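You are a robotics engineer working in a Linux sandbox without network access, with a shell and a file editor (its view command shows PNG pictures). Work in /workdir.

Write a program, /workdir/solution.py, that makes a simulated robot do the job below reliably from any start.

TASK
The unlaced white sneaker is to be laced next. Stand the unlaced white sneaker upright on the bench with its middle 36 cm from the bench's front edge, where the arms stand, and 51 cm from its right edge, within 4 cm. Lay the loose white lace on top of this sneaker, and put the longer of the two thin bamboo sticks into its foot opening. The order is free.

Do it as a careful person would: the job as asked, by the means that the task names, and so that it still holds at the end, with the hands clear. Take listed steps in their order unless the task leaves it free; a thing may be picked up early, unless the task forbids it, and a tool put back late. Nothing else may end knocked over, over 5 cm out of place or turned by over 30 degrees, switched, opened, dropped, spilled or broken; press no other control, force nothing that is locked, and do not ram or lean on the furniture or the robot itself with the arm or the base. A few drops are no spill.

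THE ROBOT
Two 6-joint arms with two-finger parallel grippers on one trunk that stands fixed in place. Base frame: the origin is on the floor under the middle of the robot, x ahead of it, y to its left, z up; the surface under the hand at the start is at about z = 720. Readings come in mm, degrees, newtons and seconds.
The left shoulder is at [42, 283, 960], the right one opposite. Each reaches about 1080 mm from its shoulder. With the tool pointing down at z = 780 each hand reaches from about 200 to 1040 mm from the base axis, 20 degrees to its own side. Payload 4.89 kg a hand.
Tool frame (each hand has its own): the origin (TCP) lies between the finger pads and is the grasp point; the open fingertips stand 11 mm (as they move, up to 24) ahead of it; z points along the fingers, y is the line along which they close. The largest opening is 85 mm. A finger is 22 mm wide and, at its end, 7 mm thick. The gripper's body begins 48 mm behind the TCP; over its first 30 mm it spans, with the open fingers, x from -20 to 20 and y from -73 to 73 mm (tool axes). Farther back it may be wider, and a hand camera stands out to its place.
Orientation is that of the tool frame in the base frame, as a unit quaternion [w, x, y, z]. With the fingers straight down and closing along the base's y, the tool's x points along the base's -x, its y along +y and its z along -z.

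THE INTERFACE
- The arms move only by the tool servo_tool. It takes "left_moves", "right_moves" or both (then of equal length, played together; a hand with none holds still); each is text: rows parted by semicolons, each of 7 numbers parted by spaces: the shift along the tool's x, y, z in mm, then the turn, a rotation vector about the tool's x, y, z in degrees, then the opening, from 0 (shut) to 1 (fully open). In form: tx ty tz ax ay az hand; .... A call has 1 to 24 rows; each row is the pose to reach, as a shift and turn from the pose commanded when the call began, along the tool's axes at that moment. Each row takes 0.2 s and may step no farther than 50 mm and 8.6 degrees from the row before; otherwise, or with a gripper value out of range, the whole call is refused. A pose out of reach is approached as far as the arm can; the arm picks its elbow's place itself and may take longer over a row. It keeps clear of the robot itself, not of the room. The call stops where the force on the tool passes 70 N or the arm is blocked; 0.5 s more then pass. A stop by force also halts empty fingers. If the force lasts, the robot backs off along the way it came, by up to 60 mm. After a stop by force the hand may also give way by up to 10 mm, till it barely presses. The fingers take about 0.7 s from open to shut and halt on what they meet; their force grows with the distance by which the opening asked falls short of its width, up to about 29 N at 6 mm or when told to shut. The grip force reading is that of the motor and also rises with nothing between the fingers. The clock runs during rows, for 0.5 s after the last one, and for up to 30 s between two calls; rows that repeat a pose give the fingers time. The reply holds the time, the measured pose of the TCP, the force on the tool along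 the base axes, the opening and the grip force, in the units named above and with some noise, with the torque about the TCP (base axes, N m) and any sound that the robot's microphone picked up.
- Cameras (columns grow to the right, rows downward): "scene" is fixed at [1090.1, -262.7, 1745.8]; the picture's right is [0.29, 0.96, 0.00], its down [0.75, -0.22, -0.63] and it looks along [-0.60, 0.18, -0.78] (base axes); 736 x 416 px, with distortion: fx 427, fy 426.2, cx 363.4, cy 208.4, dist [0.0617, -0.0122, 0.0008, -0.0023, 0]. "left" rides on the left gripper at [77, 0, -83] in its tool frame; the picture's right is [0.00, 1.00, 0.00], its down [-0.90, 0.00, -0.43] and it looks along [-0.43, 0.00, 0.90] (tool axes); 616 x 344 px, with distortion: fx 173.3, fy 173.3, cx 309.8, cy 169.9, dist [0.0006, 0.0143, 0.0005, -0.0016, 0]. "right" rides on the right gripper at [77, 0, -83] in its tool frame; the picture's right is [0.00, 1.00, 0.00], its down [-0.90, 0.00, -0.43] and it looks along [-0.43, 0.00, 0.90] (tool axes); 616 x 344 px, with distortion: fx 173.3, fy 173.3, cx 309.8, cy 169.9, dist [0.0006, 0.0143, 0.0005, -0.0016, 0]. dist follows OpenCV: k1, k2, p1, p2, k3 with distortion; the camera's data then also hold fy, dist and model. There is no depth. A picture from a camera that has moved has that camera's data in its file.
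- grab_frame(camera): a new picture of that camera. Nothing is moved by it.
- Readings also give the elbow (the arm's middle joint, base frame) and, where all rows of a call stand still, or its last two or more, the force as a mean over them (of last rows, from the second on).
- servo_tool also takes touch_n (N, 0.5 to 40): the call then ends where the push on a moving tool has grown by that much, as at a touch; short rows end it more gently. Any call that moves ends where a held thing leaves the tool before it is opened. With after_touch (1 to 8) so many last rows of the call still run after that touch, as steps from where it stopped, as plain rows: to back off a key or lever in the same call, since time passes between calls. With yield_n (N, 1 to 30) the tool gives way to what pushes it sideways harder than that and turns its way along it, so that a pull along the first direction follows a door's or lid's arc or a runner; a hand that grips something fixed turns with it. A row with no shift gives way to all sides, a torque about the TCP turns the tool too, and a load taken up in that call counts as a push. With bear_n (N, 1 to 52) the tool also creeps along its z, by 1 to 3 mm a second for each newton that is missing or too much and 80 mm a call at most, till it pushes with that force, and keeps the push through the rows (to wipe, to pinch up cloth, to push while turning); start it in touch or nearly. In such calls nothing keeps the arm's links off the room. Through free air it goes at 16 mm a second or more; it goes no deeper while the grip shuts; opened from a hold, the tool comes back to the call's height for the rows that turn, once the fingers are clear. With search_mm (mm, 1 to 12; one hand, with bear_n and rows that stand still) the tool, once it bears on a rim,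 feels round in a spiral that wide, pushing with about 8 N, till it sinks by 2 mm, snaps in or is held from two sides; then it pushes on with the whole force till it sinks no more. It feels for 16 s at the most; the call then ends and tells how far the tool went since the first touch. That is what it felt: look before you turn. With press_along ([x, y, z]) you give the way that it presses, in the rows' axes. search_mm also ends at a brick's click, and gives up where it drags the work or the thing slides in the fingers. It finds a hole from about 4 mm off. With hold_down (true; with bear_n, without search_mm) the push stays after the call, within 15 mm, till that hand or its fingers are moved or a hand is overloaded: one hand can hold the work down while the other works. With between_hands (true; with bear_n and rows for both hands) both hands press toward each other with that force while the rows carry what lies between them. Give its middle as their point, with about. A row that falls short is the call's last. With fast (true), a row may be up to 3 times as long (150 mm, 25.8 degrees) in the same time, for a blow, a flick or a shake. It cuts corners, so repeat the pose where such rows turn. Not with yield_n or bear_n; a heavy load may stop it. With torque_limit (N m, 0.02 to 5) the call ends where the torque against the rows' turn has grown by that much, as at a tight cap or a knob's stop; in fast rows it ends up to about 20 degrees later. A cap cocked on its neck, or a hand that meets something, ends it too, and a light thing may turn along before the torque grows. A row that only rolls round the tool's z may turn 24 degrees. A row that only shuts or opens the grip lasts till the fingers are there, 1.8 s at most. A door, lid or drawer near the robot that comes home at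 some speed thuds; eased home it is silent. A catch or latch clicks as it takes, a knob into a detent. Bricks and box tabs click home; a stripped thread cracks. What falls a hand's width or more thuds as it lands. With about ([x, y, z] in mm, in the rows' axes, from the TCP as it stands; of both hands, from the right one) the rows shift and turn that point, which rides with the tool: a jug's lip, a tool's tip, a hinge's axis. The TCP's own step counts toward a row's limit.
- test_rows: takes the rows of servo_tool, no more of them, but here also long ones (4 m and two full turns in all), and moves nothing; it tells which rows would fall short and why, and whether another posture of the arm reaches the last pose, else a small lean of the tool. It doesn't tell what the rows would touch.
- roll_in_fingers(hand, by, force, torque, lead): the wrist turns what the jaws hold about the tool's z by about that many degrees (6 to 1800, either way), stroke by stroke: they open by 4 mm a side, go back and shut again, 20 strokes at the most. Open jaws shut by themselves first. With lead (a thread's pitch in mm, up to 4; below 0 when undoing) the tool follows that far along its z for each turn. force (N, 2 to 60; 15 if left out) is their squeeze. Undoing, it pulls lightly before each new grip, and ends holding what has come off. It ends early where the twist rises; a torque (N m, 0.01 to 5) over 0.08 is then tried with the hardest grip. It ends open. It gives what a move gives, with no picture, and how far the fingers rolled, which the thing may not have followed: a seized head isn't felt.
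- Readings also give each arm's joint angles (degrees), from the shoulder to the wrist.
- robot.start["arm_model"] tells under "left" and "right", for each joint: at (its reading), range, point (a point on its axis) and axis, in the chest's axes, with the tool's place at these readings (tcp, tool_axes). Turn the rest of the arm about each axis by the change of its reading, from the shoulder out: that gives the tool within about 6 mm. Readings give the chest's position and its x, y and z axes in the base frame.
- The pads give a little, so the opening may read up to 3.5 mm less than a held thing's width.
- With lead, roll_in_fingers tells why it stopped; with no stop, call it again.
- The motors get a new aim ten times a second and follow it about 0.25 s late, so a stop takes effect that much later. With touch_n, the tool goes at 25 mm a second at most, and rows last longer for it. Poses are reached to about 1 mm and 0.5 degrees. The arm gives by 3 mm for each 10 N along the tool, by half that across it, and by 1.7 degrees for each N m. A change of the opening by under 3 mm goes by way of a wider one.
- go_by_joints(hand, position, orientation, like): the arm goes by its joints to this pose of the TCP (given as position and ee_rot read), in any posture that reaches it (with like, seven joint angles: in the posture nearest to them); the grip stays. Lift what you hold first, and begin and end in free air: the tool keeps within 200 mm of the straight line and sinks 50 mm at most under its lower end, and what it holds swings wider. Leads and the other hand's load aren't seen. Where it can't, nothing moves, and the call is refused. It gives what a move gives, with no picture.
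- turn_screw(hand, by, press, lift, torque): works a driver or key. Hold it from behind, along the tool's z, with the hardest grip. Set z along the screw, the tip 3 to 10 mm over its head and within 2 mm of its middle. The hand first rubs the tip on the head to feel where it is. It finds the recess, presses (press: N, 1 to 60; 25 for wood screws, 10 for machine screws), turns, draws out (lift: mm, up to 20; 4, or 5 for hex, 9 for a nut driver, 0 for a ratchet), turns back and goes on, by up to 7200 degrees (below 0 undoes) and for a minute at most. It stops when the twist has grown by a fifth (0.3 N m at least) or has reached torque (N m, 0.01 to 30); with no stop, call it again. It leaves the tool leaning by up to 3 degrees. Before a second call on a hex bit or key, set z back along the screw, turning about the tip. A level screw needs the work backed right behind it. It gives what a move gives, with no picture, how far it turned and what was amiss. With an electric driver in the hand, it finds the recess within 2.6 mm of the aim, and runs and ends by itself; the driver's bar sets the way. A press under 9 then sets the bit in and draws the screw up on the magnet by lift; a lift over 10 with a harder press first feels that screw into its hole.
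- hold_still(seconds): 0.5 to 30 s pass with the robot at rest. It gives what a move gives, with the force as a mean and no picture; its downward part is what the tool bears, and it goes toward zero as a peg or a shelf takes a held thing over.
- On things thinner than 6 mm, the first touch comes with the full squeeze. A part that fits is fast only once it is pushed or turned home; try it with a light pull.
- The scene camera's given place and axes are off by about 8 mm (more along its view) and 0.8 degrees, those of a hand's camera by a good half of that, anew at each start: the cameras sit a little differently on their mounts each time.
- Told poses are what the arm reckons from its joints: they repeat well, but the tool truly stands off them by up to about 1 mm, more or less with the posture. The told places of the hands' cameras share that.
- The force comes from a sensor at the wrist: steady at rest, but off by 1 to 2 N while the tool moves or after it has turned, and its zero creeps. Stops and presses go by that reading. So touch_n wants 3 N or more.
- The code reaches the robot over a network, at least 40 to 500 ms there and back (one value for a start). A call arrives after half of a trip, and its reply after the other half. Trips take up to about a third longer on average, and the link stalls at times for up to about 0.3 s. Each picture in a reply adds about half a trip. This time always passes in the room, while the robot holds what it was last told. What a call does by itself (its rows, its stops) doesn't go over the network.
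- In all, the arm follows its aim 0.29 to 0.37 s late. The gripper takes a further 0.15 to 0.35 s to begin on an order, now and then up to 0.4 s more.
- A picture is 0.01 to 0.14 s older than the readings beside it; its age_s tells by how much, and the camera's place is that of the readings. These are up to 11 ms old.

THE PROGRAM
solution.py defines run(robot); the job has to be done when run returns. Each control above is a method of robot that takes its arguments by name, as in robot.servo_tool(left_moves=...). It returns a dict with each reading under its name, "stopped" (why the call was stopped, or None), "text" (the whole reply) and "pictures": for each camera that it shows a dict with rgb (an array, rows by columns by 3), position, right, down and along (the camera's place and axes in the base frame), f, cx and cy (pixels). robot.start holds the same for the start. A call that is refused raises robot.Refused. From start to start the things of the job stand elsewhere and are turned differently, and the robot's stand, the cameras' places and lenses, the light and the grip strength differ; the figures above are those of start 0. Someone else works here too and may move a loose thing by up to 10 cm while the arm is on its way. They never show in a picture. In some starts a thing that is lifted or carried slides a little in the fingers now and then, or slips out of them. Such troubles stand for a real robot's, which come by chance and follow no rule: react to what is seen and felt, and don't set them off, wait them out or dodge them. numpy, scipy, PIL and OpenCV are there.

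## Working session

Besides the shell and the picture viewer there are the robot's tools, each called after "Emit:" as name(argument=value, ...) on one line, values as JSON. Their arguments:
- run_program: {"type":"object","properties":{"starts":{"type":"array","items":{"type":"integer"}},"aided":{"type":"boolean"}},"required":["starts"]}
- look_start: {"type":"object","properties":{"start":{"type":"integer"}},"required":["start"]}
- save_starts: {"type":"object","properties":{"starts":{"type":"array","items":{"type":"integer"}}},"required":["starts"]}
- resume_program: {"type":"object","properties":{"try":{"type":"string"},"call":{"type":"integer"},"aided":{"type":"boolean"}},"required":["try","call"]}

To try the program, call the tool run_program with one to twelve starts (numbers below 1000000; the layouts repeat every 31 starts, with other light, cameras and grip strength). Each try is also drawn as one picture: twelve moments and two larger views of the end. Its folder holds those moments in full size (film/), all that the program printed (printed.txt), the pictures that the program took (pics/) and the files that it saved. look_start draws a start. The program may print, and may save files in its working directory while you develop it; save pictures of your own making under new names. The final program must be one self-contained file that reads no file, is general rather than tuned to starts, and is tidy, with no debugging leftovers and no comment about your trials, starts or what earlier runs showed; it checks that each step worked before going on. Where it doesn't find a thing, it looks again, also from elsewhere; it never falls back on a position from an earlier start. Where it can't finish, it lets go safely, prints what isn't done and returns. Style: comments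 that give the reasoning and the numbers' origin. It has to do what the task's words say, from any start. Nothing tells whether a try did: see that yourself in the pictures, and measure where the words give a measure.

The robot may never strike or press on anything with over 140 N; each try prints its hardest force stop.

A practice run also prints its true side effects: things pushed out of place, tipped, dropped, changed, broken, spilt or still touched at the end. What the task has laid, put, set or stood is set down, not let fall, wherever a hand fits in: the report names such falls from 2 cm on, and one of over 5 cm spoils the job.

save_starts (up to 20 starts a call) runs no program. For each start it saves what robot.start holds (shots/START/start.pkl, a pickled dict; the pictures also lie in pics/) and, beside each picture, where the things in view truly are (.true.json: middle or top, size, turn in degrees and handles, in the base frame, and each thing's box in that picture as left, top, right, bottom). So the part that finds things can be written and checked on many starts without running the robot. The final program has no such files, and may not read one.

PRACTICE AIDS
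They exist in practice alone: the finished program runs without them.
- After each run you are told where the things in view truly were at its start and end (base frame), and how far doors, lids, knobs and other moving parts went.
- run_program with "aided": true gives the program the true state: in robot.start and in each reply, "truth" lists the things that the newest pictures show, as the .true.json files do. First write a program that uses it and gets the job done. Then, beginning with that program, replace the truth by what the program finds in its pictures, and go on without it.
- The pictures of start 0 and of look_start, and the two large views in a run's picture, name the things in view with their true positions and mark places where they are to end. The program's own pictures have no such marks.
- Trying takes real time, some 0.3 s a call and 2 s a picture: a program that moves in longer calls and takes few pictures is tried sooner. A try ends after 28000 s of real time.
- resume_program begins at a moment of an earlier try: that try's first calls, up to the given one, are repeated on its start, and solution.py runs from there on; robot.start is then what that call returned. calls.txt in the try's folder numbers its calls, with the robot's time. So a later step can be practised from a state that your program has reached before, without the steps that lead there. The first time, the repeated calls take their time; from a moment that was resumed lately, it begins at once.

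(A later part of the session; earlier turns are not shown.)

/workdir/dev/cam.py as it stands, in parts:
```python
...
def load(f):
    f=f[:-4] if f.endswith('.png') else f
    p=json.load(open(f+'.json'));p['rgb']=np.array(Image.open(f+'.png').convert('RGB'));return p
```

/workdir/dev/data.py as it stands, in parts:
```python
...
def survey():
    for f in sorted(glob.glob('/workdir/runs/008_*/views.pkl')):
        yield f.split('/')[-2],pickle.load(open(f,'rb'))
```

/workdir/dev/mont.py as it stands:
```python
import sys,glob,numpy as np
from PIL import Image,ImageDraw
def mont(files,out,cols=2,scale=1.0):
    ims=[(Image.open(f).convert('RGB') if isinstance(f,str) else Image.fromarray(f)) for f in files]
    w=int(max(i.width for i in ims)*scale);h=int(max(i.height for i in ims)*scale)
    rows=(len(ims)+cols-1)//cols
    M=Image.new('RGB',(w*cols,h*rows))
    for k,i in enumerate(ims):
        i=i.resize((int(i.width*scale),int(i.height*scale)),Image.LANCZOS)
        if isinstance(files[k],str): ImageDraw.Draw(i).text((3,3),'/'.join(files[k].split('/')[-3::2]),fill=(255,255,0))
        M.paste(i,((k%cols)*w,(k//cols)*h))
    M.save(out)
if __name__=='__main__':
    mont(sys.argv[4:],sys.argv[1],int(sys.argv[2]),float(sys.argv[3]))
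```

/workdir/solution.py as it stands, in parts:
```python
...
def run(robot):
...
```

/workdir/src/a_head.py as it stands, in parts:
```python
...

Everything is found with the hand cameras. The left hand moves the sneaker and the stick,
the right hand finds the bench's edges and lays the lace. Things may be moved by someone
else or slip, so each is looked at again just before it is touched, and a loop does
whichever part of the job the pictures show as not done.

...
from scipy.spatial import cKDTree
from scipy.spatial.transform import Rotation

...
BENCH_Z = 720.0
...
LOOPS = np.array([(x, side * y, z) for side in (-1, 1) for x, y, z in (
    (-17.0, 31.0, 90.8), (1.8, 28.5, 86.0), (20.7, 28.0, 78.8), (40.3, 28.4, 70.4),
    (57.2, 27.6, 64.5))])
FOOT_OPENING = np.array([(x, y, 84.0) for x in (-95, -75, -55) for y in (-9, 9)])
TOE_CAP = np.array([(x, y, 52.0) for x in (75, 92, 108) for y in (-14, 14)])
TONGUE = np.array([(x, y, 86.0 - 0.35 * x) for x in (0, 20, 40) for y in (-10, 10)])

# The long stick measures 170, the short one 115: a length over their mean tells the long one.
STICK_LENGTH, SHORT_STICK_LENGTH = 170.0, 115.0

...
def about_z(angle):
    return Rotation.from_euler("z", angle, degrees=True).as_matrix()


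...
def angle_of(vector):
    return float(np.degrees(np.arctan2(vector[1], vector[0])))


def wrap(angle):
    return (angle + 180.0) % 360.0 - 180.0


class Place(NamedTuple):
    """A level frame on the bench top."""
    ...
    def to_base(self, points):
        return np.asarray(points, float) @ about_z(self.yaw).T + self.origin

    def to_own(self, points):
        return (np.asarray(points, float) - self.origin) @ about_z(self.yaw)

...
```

View /tmp/c.png

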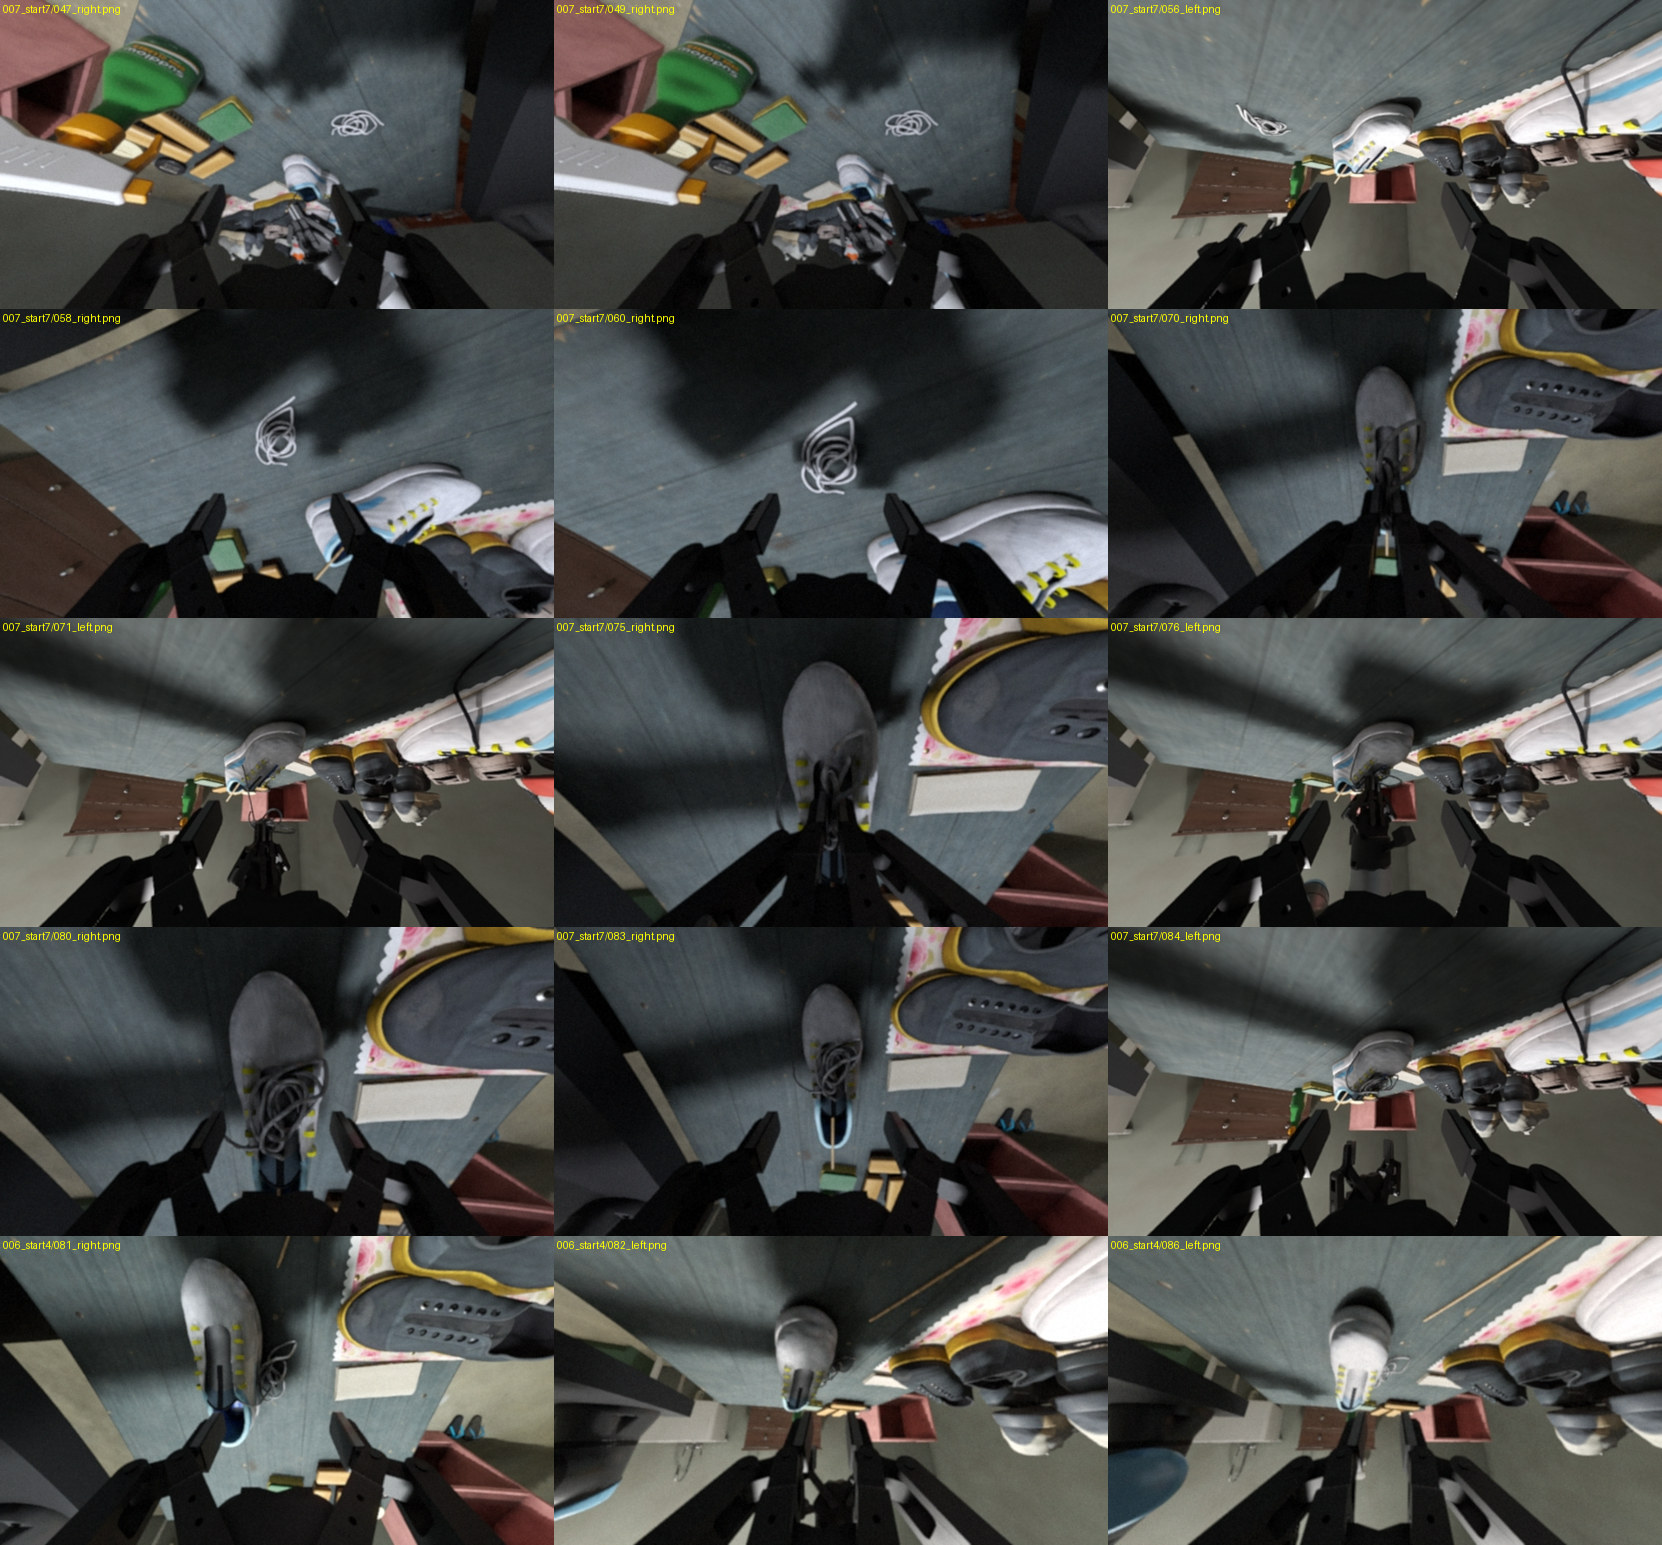

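```bash
cd /workdir && python3 - <<'E'
import numpy as np
H=np.load('dev/hull.npy')
xs,ys,zs=np.arange(-150,150,2.),np.arange(-70,70,2.),np.arange(0,125,2.)
for i in range(4,148,8):
    o=[]
    for z in (10,30,50,60,70,80,90,100):
        m=H[i,:,int(z/2)]
        o.append('%d:[%d,%d]'%(z,ys[m].min(),ys[m].max()) if m.any() else '')
    print(xs[i],' '.join(o))
E
python3 /tmp/t.py | head -30
```

```text
-142.0 10:[-8,8] 30:[-4,4]      
-126.0 10:[-32,28] 30:[-26,26] 50:[-24,22] 60:[-22,18] 70:[-18,14] 80:[-12,12]  
-110.0 10:[-38,36] 30:[-36,34] 50:[-32,32] 60:[-32,30] 70:[-30,28] 80:[-26,24] 90:[-22,24] 100:[-14,14]
-94.0 10:[-40,36] 30:[-40,38] 50:[-32,36] 60:[-36,34] 70:[-32,32] 80:[-30,30] 90:[-26,22] 100:[-16,14]
-78.0 10:[-40,36] 30:[-40,40] 50:[-36,36] 60:[-30,34] 70:[-34,32] 80:[-32,30] 90:[-24,22] 100:[-14,12]
-62.0 10:[-42,36] 30:[-40,38] 50:[-36,36] 60:[-36,34] 70:[-34,32] 80:[-30,30] 90:[-22,20] 100:[-14,10]
-46.0 10:[-42,38] 30:[-42,38] 50:[-40,34] 60:[-36,34] 70:[-34,32] 80:[-32,30] 90:[-22,28] 100:[-12,12]
-30.0 10:[-44,38] 30:[-44,38] 50:[-40,36] 60:[-38,36] 70:[-32,34] 80:[-32,30] 90:[-30,26] 100:[-20,18]
-14.0 10:[-46,40] 30:[-44,40] 50:[-42,38] 60:[-38,36] 70:[-34,34] 80:[-30,32] 90:[-26,26] 100:[-22,22]
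2.0 10:[-48,44] 30:[-46,44] 50:[-42,40] 60:[-40,38] 70:[-38,34] 80:[-30,28] 90:[-28,28] 100:[-16,16]
18.0 10:[-50,48] 30:[-48,46] 50:[-44,42] 60:[-40,34] 70:[-36,32] 80:[-30,30] 90:[-20,18] 100:[-12,8]
34.0 10:[-50,52] 30:[-50,48] 50:[-44,44] 60:[-40,40] 70:[-32,30] 80:[-24,22] 90:[-12,12] 100:[-4,8]
50.0 10:[-52,52] 30:[-48,50] 50:[-44,46] 60:[-38,38] 70:[-26,26] 80:[-18,22] 90:[-12,14] 100:[0,4]
66.0 10:[-50,46] 30:[-48,50] 50:[-40,44] 60:[-34,36] 70:[-24,26] 80:[-16,16] 90:[-6,8] 
82.0 10:[-48,46] 30:[-44,46] 50:[-38,44] 60:[-30,34] 70:[-18,24] 80:[-8,16]  
98.0 10:[-42,38] 30:[-38,44] 50:[-30,40] 60:[-20,32] 70:[-10,22]   
114.0 10:[-32,26] 30:[-28,30] 50:[-16,32] 60:[-6,20]    
130.0 10:[-14,18] 30:[-12,20] 50:[4,16]     
start32 [ 7.7 -6.  -1. ] ('over', 3, array([0., 3., 1.]), 0.9) (10, array([ 0.9, -0.8,  0.9])) (10, array([ 1.4, -2.8,  1.2]))
       [-0.3 -3.2  6.3  0.  -0.  -0. ] 0.63 [array([ 0.1, -2.3,  0.7]), array([ 0.2, -2.4,  1.1])]
start34 [-7.9 13.6  0.5] ('over', 3, array([ 4., -3.,  1.]), 0.5) (10, array([ 3.2, -0.9,  1.2])) (10, array([ 1. , -1.6,  1.2]))
       [ 1.2  1.1 -5.4 -0.1  0.   0. ] 0.53 [array([ 1.9, -0.2,  1.1]), array([ 1.9, -0.2,  1.3])]
start36 [-12.1   1.2   0. ] ('over', 3, array([ 4., -2., -1.]), 0.6) (10, array([3.2, 2.7, 0.3])) (10, array([-0.2, -3.9, -0. ]))
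       [ 1.8 -0.7 -9.2  0.1  0.1  0. ] 0.61 [array([-0.5, -0.2,  0.1]), array([-0.6, -0.2,  0.2])]
start39 [-11.9   8.2   1. ] ('over', 3, array([ 4., -4.,  1.]), 0.6) (10, array([ 5.1, -0.9,  0.8])) (10, array([ 0.6, -5.5,  1.1]))
       [ 2.3  0.  -9.  -0.   0.1  0. ] 0.66 [array([ 1.1, -1.5,  1.1]), array([ 1. , -1.6,  0.8])]
start41 None ('over', 3, array([ 410., -430.,   62.]), 0.5) (10, array([-2.6,  1.1,  0.7])) (10, array([-0.5,  1.6,  1. ]))
       [-1.1  0.1  0.7  0.  -0.  -0. ] 0.47 [array([-1.4,  0.8,  0.7]), array([-1.5,  0.8,  1. ])]
start43 [18.2 -8.7 -2.5] ('over', 3, array([ 271., -157.,    3.]), 0.5) (10, array([-2. , -0.9,  0.2])) (10, array([-2.3,  3.7,  0. ]))
       [ 0.1  5.4 -7.2 -0.   0.   0. ] 0.68 [array([-1.2,  1.2,  0.2]), array([-1.2,  1.1, -0.1])]
start44 [-24.2  16.8   2. ] ('over', 3, array([ 1., -9.,  1.]), 0.5) (10, array([ 4.7, -2. ,  0.3])) (10, array([-1.4, -3.9,  0.6]))
       [ 3.3 -1.7  1.5 -0.   0.1  0. ] 0.51 [array([ 1.1, -1.4,  0.4]), array([ 1.2, -1.4,  0.6])]
start48 [-11.5   2.3   0. ] ('over', 3, array([   0.,    2., -359.]), 0.7) (8, array([   0.6,    2.1, -359.3])) (10, array([ 1.9,  2.1, -0.3]))
       [-0.8  0.9 -2.5 -0.1  0.   0. ] 0.76 [array([   1.1,    1.9, -359.4]), array([ 1.3,  1.5, -0.3])]
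start50 [0.5 4.8 0. ] ('over', 3, array([-2., -6.,  2.]), 0.6) (10, array([ 6. , -1.6,  0.8])) (10, array([-6. , -4.9,  0.3]))Traceback (most recent call last):
  File "/tmp/t.py", line 23, in <module>
    m,e=fit_mount(pp,pp[0][1]);print(*out);print('      ',m,round(e,2),[np.array(fit_sneaker(Picture(P.data,m),f))-S for P,f in pp])
                                                                        ~~~~~~~~~~~~~~~~~~~~~~~~~~~~~~~~~~~~~~~~~~^~
TypeError: unsupported operand type(s) for -: 'NoneType' and 'float'
```

View /tmp/a.png

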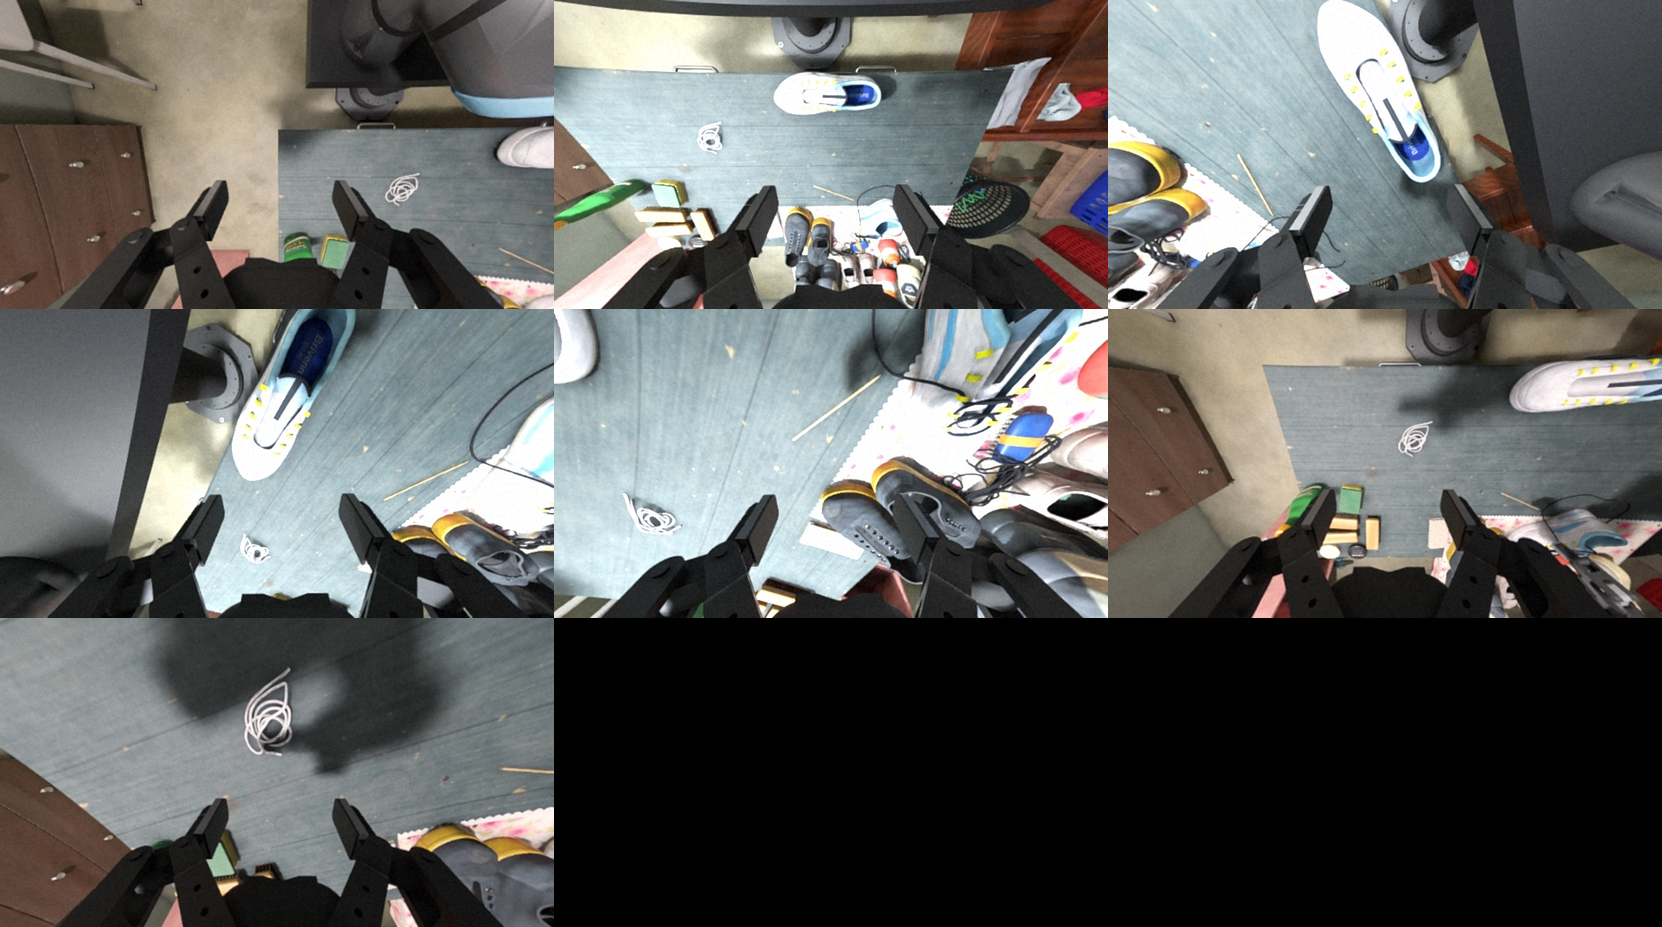

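```bash
cd /workdir && cp src/b_see.py dev/b_see_v1.py && python3 - <<'E'
s=open('src/a_head.py').read()
s=s.replace('''Everything is found with the hand cameras. The left hand moves the sneaker and the stick,
the right hand finds the bench's edges and lays the lace. Things may be moved by someone
else or slip, so each is looked at again just before it is touched, and a loop does
whichever part of the job the pictures show as not done.''','''Everything is found with the hand cameras. The right hand looks for the bench's edges; the
left hand does the work. Things may be moved by someone else or slip, so each is looked at
again just before it is touched, and a loop does whichever part of the job the pictures
show as not done.''')
s=s.replace('''
# The long stick''','''# Cross sections (x, half width at the sole, half width at the top, height) and, between
# them, points all over its sides and top.
SECTIONS = np.array([(-138, 10, 5, 60), (-120, 34, 20, 101), (-28, 42, 28, 107),
                     (45, 53, 34, 74), (100, 42, 28, 58), (138, 12, 8, 40)])
SKIN = np.array([(x, side * y, z)
                 for x, sole, top, height in np.linspace(SECTIONS[:-1], SECTIONS[1:], 10).reshape(-1, 4)
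                 for y, z in (*np.linspace((sole, 0), (top, height), 9), (top / 3, height))
                 for side in (-1, 1)])

# The long stick''')
open('src/a_head.py','w').write(s)
E
cat > src/b_see.py <<'E'
# ---------------------------------------------------------------------------- seeing

class Picture:
    """A hand camera's picture with its geometry.

    mount corrects the camera's told pose: a shift and a rotation vector in its own axes.
    """

    def __init__(self, data, mount, fingers_open):
        self.data, self.mount = data, mount
        # Logarithms make shadows an offset that cancels in differences; the 10 grey levels
        # added keep the grain of nearly black pixels from counting.
        rgb = cv2.GaussianBlur(np.asarray(data["rgb"], np.float32), (0, 0), 0.6)
        red, green, blue = np.moveaxis(np.log(rgb + 10.0), -1, 0)
        self.red = np.ascontiguousarray(red)
        self.warmth = red - blue
        self.yellow = np.minimum(red, green) - blue
        # The gripper fills a wedge that widens downward from just under the picture's middle;
        # open fingers leave a window in it.
        rows, columns = np.indices(red.shape)
        below, aside = rows - data["cy"] - 14, abs(columns - data["cx"])
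        window = fingers_open & (aside < 44) & (below < 85)
        self.free = ((below < 0) | (aside > 80 + 1.8 * below) | window).astype(np.float32)

    def pose(self, mount=None):
        mount = self.mount if mount is None else mount
        axes = np.stack([self.data[name] for name in ("right", "down", "along")], axis=1)
        turn = Rotation.from_rotvec(mount[3:], degrees=True).as_matrix()
        return np.asarray(self.data["position"]) + axes @ mount[:3], axes @ turn

    def project(self, points, mount=None):
        """Pixels (column, row) of points in the base frame, by OpenCV's lens model."""
        position, axes = self.pose(mount)
        seen = (points - position) @ axes
        x, y = (np.clip(seen[..., i] / np.maximum(seen[..., 2], 1e-3), -3, 3) for i in (0, 1))
        k1, k2, p1, p2, k3 = self.data.get("dist", np.zeros(5))
        # The model holds only out to the picture's corners.
        r = np.minimum(x * x + y * y, 4.5)
        radial = 1 + r * (k1 + r * (k2 + r * k3))
        u = x * radial + 2 * p1 * x * y + p2 * (r + 2 * x * x)
        v = y * radial + p1 * (r + 2 * y * y) + 2 * p2 * x * y
        return np.stack([self.data["f"] * u + self.data["cx"],
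                         self.data.get("fy", self.data["f"]) * v + self.data["cy"]], axis=-1)

    def sample(self, layer, grid, border=cv2.BORDER_REPLICATE):
        """The layer's values at a grid of points: a view without perspective."""
        pixels = self.project(grid).astype(np.float32)
        return cv2.remap(layer, pixels, None, cv2.INTER_LINEAR, borderMode=border)

    def shows(self, grid, sneaker=None, margin=3):
        """Which points are in view, hidden neither by the gripper nor by the sneaker."""
        free = self.free.copy()
        if sneaker is not None:
            outline = cv2.convexHull(np.rint(self.project(sneaker.to_base(SKIN))).astype(np.int32))
            cv2.fillConvexPoly(free, outline, 0)
            cv2.polylines(free, [outline], True, 0, 2 * margin)
        return self.sample(free, grid, cv2.BORDER_CONSTANT) > 0.99


def disc(size):
    return cv2.getStructuringElement(cv2.MORPH_ELLIPSE, (size, size))


def blur(image, sigma):
    return cv2.GaussianBlur(np.asarray(image, np.float32), (0, 0), sigma)


def peak(image):
    return np.unravel_index(image.argmax(), image.shape)


def find_bench_corner(picture):
    """The bench's front right corner, with x along its right edge, or None.

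    The grey-blue top is much cooler in colour than the floor, in light and in shadow.
    """
    under, step = picture.pose()[0], 2.0

    def right_edge(yaw):
        grid = Place(under[0], under[1], yaw).grid((-260, 300), (-260, 260), step)
        warmth, shown = blur(picture.sample(picture.warmth, grid), 1), picture.shows(grid)
        # Clipped, so that the edge's length counts and not a few strongly coloured things.
        drop = np.clip(warmth[:, :-4] - warmth[:, 4:], -0.3, 0.3) * (shown[:, :-4] & shown[:, 4:])
        strength = drop.mean(axis=0)[10:-10]
        return strength.max(), int(strength.argmax()) + 12, grid, warmth, shown

    strength, edge, grid, warmth, shown = max(map(right_edge, range(-15, 16)), key=lambda e: e[0])
    if strength < 0.04:
        return None
    # The robot's plate may overhang the front edge, so only a strip 6 to 16 mm inside the
    # right edge is followed forward. The corner is where it first turns cool for good.
    inside = np.median(warmth[:, edge + 3:edge + 9], axis=1)
    contrast = (np.median(warmth[:, edge - 9:edge - 2], axis=1) - inside) * shown[:, edge]
    top = np.median(inside[contrast > 0.5 * min(contrast.max(), 0.5)])
    is_bench = (contrast > 0.15) & (inside < top + 0.2)
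    first = int(np.argmax(np.cumsum(np.where(is_bench, -1, 1) * shown[:, edge]))) + 1
    rows = first + np.flatnonzero(is_bench[first:])
    if len(rows) < 30 or first < 8 or not shown[first - 8, edge]:
        return None
    # Going outward, the edge is where the top's colour ends; a drawer may show beyond it.
    outward = warmth[rows, edge + 8:edge - 9:-1]
    columns = edge + 8.5 - np.argmax(outward > inside[rows, None] + 0.2, axis=1)
    slope, offset = siegelslopes(columns, rows)
    along, across = grid[1, 0] - grid[0, 0], grid[0, 1] - grid[0, 0]
    corner = grid[0, 0] + first * along + (offset + slope * first) * across
    return Place(*corner[:2], angle_of(along + slope * across))


def loop_marks(picture):
    """How much each pixel looks like a lace loop (0 to 1): a small spot of pure yellow."""
    around = np.maximum(cv2.morphologyEx(picture.yellow, cv2.MORPH_OPEN, disc(25)),
                        np.median(picture.yellow[picture.free > 0]) + 0.12)
    return np.clip((picture.yellow - around - 0.08) / 0.25, 0, 1).astype(np.float32)


def sneaker_candidates(picture, area, reach, turn=180.0):
    """Places within reach and turn of area where a white sneaker seems to stand, best first.

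    Scored are yellow at both rows of loops, none on the tongue, toe cap or foot opening,
    and a toe cap much redder than the blue opening, which also tells the heel from the toe.
    """
    step, pad = 3.0, 40
    size = int(2 * reach / step)
    span = (-reach - pad * step, reach + pad * step)
    marks = loop_marks(picture)

    def views(layer, points, **border):
        heights = {z: blur(picture.sample(layer, area.grid(span, span, step, z), **border), 1)
                   for z in set(points[:, 2])}
        return [(point, heights[point[2]]) for point in points]

    def values(parts, yaw):
        shifts = [np.rint(about_z(yaw)[:2] @ point / step).astype(int) + pad for point, _ in parts]
        return np.array([view[i:i + size, j:j + size] for (i, j), (_, view) in zip(shifts, parts)])

    loops, plain = (views(marks, part, border=cv2.BORDER_CONSTANT)
                    for part in (LOOPS, np.vstack([TONGUE, TOE_CAP, FOOT_OPENING])))
    toe, opening = views(picture.red, TOE_CAP), views(picture.red, FOOT_OPENING)
    toe_hue, opening_hue = views(picture.warmth, TOE_CAP), views(picture.warmth, FOOT_OPENING)

    def score(yaw):
        rows = np.sqrt(values(loops, yaw)).reshape(2, -1, size, size).mean(axis=1)
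        yellow = np.sqrt(rows[0] * rows[1]) - 2 * np.sqrt(values(plain, yaw)).mean(axis=0)
        lighter = values(toe, yaw).mean(axis=0) - values(opening, yaw).mean(axis=0)
        warmer = values(toe_hue, yaw).mean(axis=0) - values(opening_hue, yaw).mean(axis=0)
        return yellow * np.clip(warmer / 0.3, 0, 1) * np.clip(0.7 + 0.5 * lighter, 0, 1)

    yaws = np.arange(-turn, turn, 4.0)
    scores = np.array([score(yaw) for yaw in yaws])
    grid = area.grid(span, span, step)[pad:pad + size, pad:pad + size]
    best, found = scores.max(axis=0), []
    while best.max() > 0.2 and len(found) < 3:
        i, j = peak(best)
        found.append(Place(*grid[i, j, :2], wrap(area.yaw + yaws[scores[:, i, j].argmax()])))
        DEBUG('cand', found[-1], best.max())
        best[np.linalg.norm(grid - grid[i, j], axis=-1) < 90] = 0
    return found


def match_loops(picture, sneaker):
    """The loops that are seen within 6 mm of where this place puts them, and their pixels."""
    marks = loop_marks(picture)
    labels, count = ndimage.label(marks > 0.3)
    if count == 0:
        return LOOPS[:0], np.zeros((0, 2))
    spots = np.array(ndimage.center_of_mass(marks, labels, range(1, count + 1)))[:, ::-1]
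    points = sneaker.to_base(LOOPS)
    position, axes = picture.pose()
    off, nearest = cKDTree(spots).query(picture.project(points))
    near = off * ((points - position) @ axes[:, 2]) / picture.data["f"] < 6.0
    return LOOPS[near], spots[nearest[near]]


def fit_sneaker(picture, sneaker, least):
    """The place refined to the loops' pixels, or None where too few fit an upright sneaker."""
    for _ in range(3):
        loops, pixels = match_loops(picture, sneaker)
        if len(loops) < least:
            return None
        sneaker = Place(*least_squares(
            lambda v: (picture.project(Place(*v).to_base(loops)) - pixels).ravel(),
            sneaker, loss="soft_l1").x)
    return sneaker


def track_sneaker(picture, last, least=4):
    """The sneaker's place near where it last stood (it may be moved by 10 cm), or None."""
    fits = (fit_sneaker(picture, place, least) for place in sneaker_candidates(picture, last, 135, 60))
    return next(filter(None, fits), None)


def fit_mount(pictures, places):
    """The correction of the camera's pose under which views from different sides agree.

    places are where each picture shows the sneaker. The told pose is off by about 4 mm and
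    0.5 degrees; that holds the parts of the correction which the views can't tell apart.
    """
    matches = [match_loops(picture, place) for picture, place in zip(pictures, places)]

    def misfit(v):
        return np.concatenate(
            [(picture.project(Place(*v[:3]).to_base(loops), v[3:]) - pixels).ravel()
             for picture, (loops, pixels) in zip(pictures, matches)]
            + [v[3:6] / 4.0, v[6:] / 0.5])

    fit = least_squares(misfit, np.r_[places[0], np.zeros(6)], loss="soft_l1")
    DEBUG('mount', fit.x, np.sqrt(np.mean(fit.fun ** 2)))
    return fit.x[3:]


def vamp_view(picture, sneaker):
    """Brightness over the tongue, between the rows of loops; rows run toward the toe."""
    own = Place(0, 0).grid((-12, 50), (-15, 15.5), 1.0, -BENCH_Z)
    own[..., 2] = 87.0 - 0.35 * own[..., 0]
    return picture.sample(picture.red, sneaker.to_base(own))


def crossings(picture, sneaker):
    """How much the brightness goes up and down along the tongue.

    A bare tongue's own stripes run lengthwise, so this is small unless a lace lies across.
    """
    view = blur(vamp_view(picture, sneaker), 1)
    lengthwise = np.ones((15, 1), np.uint8)
    rough = (cv2.morphologyEx(view, cv2.MORPH_CLOSE, lengthwise)
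             - cv2.morphologyEx(view, cv2.MORPH_OPEN, lengthwise))
    return float(rough.mean())


def thin_tan_line(picture, grid, angles=range(0, 180, 2)):
    """The ends of the longest thin straight tan thing on this flat square grid, or None.

    Bamboo is yellower than what lies 6 mm to either side of it, be that bench, cloth or shoe.
    """
    down, right = grid[1, 0] - grid[0, 0], grid[0, 1] - grid[0, 0]
    size, aside = len(grid), round(6 / np.linalg.norm(down))
    view = np.where(picture.shows(grid), picture.sample(picture.yellow, grid), np.nan)

    def best_run(angle):
        turn = cv2.getRotationMatrix2D((size / 2, size / 2), float(angle), 1)
        turned = cv2.warpAffine(view, turn, (size, size), borderValue=np.nan)
        sides = np.maximum(np.roll(turned, aside, axis=0), np.roll(turned, -aside, axis=0))
        ridge = cv2.blur(np.nan_to_num(turned - sides), (3, 1))
        total = np.cumsum(np.clip(ridge / 0.12, 0, 1) - 0.6, axis=1)
        gain = total - np.minimum.accumulate(total, axis=1)
        row, end = peak(gain)
        return gain[row, end], row, np.argmin(total[row, :end + 1]) + 1, end, ridge, turn

    _, row, start, end, ridge, turn = max(map(best_run, angles), key=lambda run: run[0])
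    if end - start < 10 or not 3 <= row < size - 3:
        return None
    rows, columns = np.mgrid[row - 3:row + 4, start:end + 1].reshape(2, -1)
    line = np.polyfit(columns, rows, 1, w=np.maximum(ridge[rows, columns], 1e-3))
    ends = [cv2.invertAffineTransform(turn) @ (c, np.polyval(line, c), 1) for c in (start, end)]
    return np.array([grid[0, 0] + column * right + row * down for column, row in ends])


def find_lace(picture, area, reach, bench, sneaker):
    """Points on the white lace where it lies on the bench within reach of area, or None.

    It is the thickest tangle of thin light strands with bare bench showing around them.
    """
    step = 2.0
    grid = area.grid((-reach, reach), (-reach, reach), step, 6.0)
    shown = picture.shows(grid, sneaker) & (bench.to_own(grid)[..., :2] > 8).all(axis=-1)
    if not shown.any():
        return None
    red, warmth = picture.sample(picture.red, grid), blur(picture.sample(picture.warmth, grid), 1)
    # The bench is the coolest colour that covers much of the view; white is 0.3 warmer.
    warmth -= np.percentile(warmth[shown], 25)
    ground = cv2.morphologyEx(red, cv2.MORPH_OPEN, disc(15))
    bare = shown & (abs(warmth) < 0.12) & (red - ground < 0.3)
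    amid_bench = blur(bare, 15) / np.maximum(blur(shown, 15), 0.1) > 0.3
    strands = shown & amid_bench & (red - ground > 0.35) & (warmth < 0.42)
    thickness = blur(strands, 9) * blur(bare, 25) / np.maximum(blur(shown, 25), 0.1)
    labels, _ = ndimage.label(cv2.dilate(strands.astype(np.uint8), disc(7)))
    points = grid[strands & (labels == labels[peak(thickness * strands)])]
    DEBUG('lace', thickness.max(), len(points) * step ** 2, pics=(strands, bare, thickness * 3))
    # The coil covers about 2500 mm2; chips in the paint and the stick cover far less.
    return points if thickness.max() > 0.12 and len(points) * step ** 2 > 1100 else None


def free_room(picture, bench, sneaker, area):
    """A function that tells how far points are from the bench's edges and the things on it.

    Things have sharp outlines, which shadows lack; what isn't in view counts as taken.
    """
    step = 3.0
    grid = area.grid((-300, 300), (-500, 500), step)
    red = blur(picture.sample(picture.red, grid), 0.7)
    sharp = abs(red - blur(red, 2.5)) > 0.13
    sharp &= picture.shows(grid, sneaker, margin=7)
    labels, _ = ndimage.label(cv2.dilate(sharp.astype(np.uint8), disc(3)))
    # Chips in the paint are under 25 mm across.
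    large = np.bincount(labels.ravel())[labels] * step ** 2 > 25 ** 2
    taken = (sharp & large) | ~picture.shows(grid) | (bench.to_own(grid)[..., :2] < 0).any(axis=-1)
    DEBUG('room', pics=(taken, picture.sample(picture.data['rgb'], grid)))
    tree = cKDTree(grid[taken][:, :2])
    return lambda points: tree.query(np.asarray(points)[..., :2])[0]


E
sed -i 's/^from scipy.spatial.transform import Rotation/&\nfrom scipy.stats import siegelslopes/' src/a_head.py
cat > dev/lib.py <<'E'
import sys,time;sys.path.insert(0,'/workdir/dev')
import numpy as np
LOG=[]
def DEBUG(*a,pics=(),**k): LOG.append((a,pics))
exec(open('/workdir/src/a_head.py').read()+open('/workdir/src/b_see.py').read())
from mont import mont;from data import *
np.set_printoptions(precision=1,suppress=True,linewidth=200,legacy='1.25')
def im8(a):
    a=np.asarray(a)
    if a.ndim==3:return a
    return np.repeat((np.clip(a.astype(float),0,1)*255).astype(np.uint8)[...,None],3,2)
def TP(t): return Place(*t['centre'][:2],t['yaw'])
def dif(a,b): return None if a is None else np.array([a[0]-b[0],a[1]-b[1],wrap(a[2]-b[2])])
E
cat > /tmp/t.py <<'E'
import sys;sys.path.insert(0,'dev')
from lib import *
V=[];M=[];L=[]
for n,D in survey():
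    out=[n[4:]];pp=[]
    for tag,side,p,K in D:
        if tag=='test':continue
        P=Picture(p,np.zeros(6),True);LOG.clear()
        S=TP(K['unlaced white sneaker']);w=K['workbench']['top'];B=Place(w[0]-360,w[1]-610)
        if tag=='corner':
            c=find_bench_corner(P)
            out.append(c and (c.to_base([360,510,0])-[w[0],w[1]-100,720-c.yaw]))
        if tag=='over':
            t0=time.time();C=sneaker_candidates(P,Place(450,100),450);out.append(('over',[round(float(a[2]),2) for a,_ in LOG],dif(C[0],S),round(time.time()-t0,1)))
            free_room(P,B,S,Place(*B.to_base([200,650,0])[:2]));M+=[im8(x) for x in LOG[-1][1]]
        if tag=='shoe':
            f=track_sneaker(P,Place(*(np.array(S)+[40,40,10])));out.append(round(crossings(P,f),3));pp.append((P,f))
        if tag=='stick':
            f=TP(K['white sneaker']);out.append(('laced',round(crossings(P,f),3)))
        if tag in('over','stick'):
            t=K['bamboo lacing stick'];t0=time.time();e=thin_tan_line(P,Place(t['centre'][0]-30,t['centre'][1]+20).grid((-220,220),(-220,220),1.5,2))
            out.append(('stick',e is not None and np.r_[e.mean(0)[:2]-t['centre'][:2],(angle_of(e[1]-e[0])-t['yaw']+90)%180-90,np.linalg.norm(e[1]-e[0])]))
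        if tag in('over','rover','lace'):
            l=find_lace(P,Place(*B.to_base([250,600,0])[:2]),500,B,S);out.append(('lace',l is not None and (l.mean(0)-K['white lace']['centre'])[:2],round(float(LOG[-1][0][1]),2),LOG[-1][0][2]))
            a,b,c=LOG[-1][1];L.append((np.clip(np.dstack([a,c,b*.5]),0,1)*255).astype(np.uint8)[110:450])
    print(*out)
mont(M,'/tmp/a.png',4,1);mont(L[:20],'/tmp/b.png',4,.8)
E
python3 /tmp/t.py
```

```text
start32 [ 7.7 -7.  -1. ] ('over', [0.57, 0.34, 0.25], array([0., 3., 1.]), 1.4) ('stick', array([150.8, -73.9,  44.4,  36. ])) ('lace', array([-10.9,  -2.4]), 0.3, 1816.0) 0.02 0.019 ('laced', 0.337) ('stick', array([  0. ,  -3.3,   0.4, 178.5])) ('lace', array([-3.5, -2.2]), 0.46, 3796.0) ('lace', array([-6.9, -4.8]), 0.49, 3696.0)
start34 [-1.9  6.7  0. ] ('over', [0.58, 0.35, 0.33], array([ 4., -3.,  1.]), 0.8) ('stick', array([139.6, -76.1,  43.1,  42. ])) ('lace', array([-1.3, -3.9]), 0.41, 3104.0) 0.021 0.023 ('laced', 0.498) ('stick', array([ -0.7,  -1.4,   0.7, 169.5])) ('lace', array([-1.9,  2.8]), 0.47, 3400.0) ('lace', array([-4.5,  4.8]), 0.47, 3084.0)
start36 [-12.1   0.2   0. ] ('over', [0.62, 0.39, 0.26], array([ 4., -2., -1.]), 0.7) ('stick', array([ -0.9,  -5.4,   0.7, 156. ])) ('lace', array([0.4, 1.1]), 0.45, 3020.0) 0.026 0.032 ('laced', 0.464) ('stick', array([ -0.6,  -6.3,   0.7, 169.5])) ('lace', array([-11.2,  -2.1]), 0.46, 3844.0) ('lace', array([-10.7,  -1.3]), 0.48, 3636.0)
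start39 [-1.1 -0.4  0. ] ('over', [0.58, 0.38, 0.3], array([ 4., -4.,  1.]), 0.8) ('stick', array([  87.6, -137.2,   -8.6,   31.5])) ('lace', array([-0.5, -1.4]), 0.28, 1976.0) 0.026 0.052 ('laced', 0.402) ('stick', array([ -1.5,  -7.5,   0.6, 169.5])) ('lace', array([-1.1, -2.3]), 0.42, 3280.0) ('lace', array([-3.9, -1.6]), 0.49, 3452.0)
start41 [2.2 5.5 0. ] ('over', [0.3, 0.24, 0.22], array([ 386., -436.,   74.]), 0.6) ('stick', array([  90.1, -130.4,  -11.4,   34.5])) ('lace', False, 0.05, 112.0) 0.009 0.013 ('laced', 0.471) ('stick', array([  0.1,   0.7,   0.7, 171. ])) ('lace', array([-4.8,  7.8]), 0.35, 2512.0) ('lace', array([-1.7,  4. ]), 0.47, 3064.0)
start43 [ 6.   1.2 -1. ] ('over', [0.35, 0.34, 0.29], array([-5., -1., -1.]), 0.6) ('stick', array([  67.1, -138.1,   -6.1,   25.5])) ('lace', False, 0.19, 456.0) 0.022 0.024 ('laced', 0.418) ('stick', array([ -3.6,   2. ,  -0.1, 166.5])) ('lace', array([-7.4,  3.3]), 0.47, 3616.0) ('lace', array([-3.8,  5.1]), 0.48, 3384.0)
start44 [-4.3  4.6  0. ] ('over', [0.76, 0.36, 0.35], array([ 1., -9.,  1.]), 0.6) ('stick', array([146.3, -79.3,  43.2,  28.5])) ('lace', array([-7.5, -9.5]), 0.31, 2252.0) 0.02 0.025 ('laced', 0.401) ('stick', array([ -3.1,  -4.4,   0.2, 177. ])) ('lace', array([-4.9,  2.2]), 0.45, 3648.0) ('lace', array([-5.4,  1.8]), 0.49, 3500.0)
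start48 [-9.5 -2.7  0. ] ('over', [0.68, 0.38, 0.37], array([0., 2., 1.]), 0.7) ('stick', array([137.2, -73.1,  46.9,  28.5])) ('lace', array([-7.8,  4.4]), 0.36, 2564.0) 0.024 0.049 ('laced', 0.541) ('stick', array([ -0.3,   1. ,   0.1, 171. ])) ('lace', array([-10.1,  -1.5]), 0.43, 3404.0) ('lace', array([-10.3,   1.7]), 0.47, 3348.0)
start50 [0.5 1.8 0. ] ('over', [0.69, 0.41, 0.37], array([-2., -6.,  2.]), 0.8) ('stick', array([-191.5,   90.2,  -52.5,   39.1])) ('lace', array([-11.7,  -9.6]), 0.41, 2544.0) 0.023 0.03 ('laced', 0.415) ('stick', array([ -7.5,  -6.5,   0.2, 175.5])) ('lace', array([-1.8,  5.8]), 0.38, 2680.0) ('lace', array([-1.8,  3. ]), 0.47, 3104.0)
start64 [-0.2 -2.7 -0.5] ('over', [0.54, 0.41, 0.4], array([-8., -8.,  3.]), 0.7) ('stick', array([  84.8, -132.6,  -18.6,   34.5])) ('lace', array([-14.5,  -6.2]), 0.37, 2536.0) 0.02 0.028 ('laced', 0.516) ('stick', array([ -8.6,   0.5,   0.4, 175.5])) ('lace', array([-4.8,  1.4]), 0.41, 3344.0) ('lace', array([-6.1, -0.4]), 0.49, 3552.0)
```

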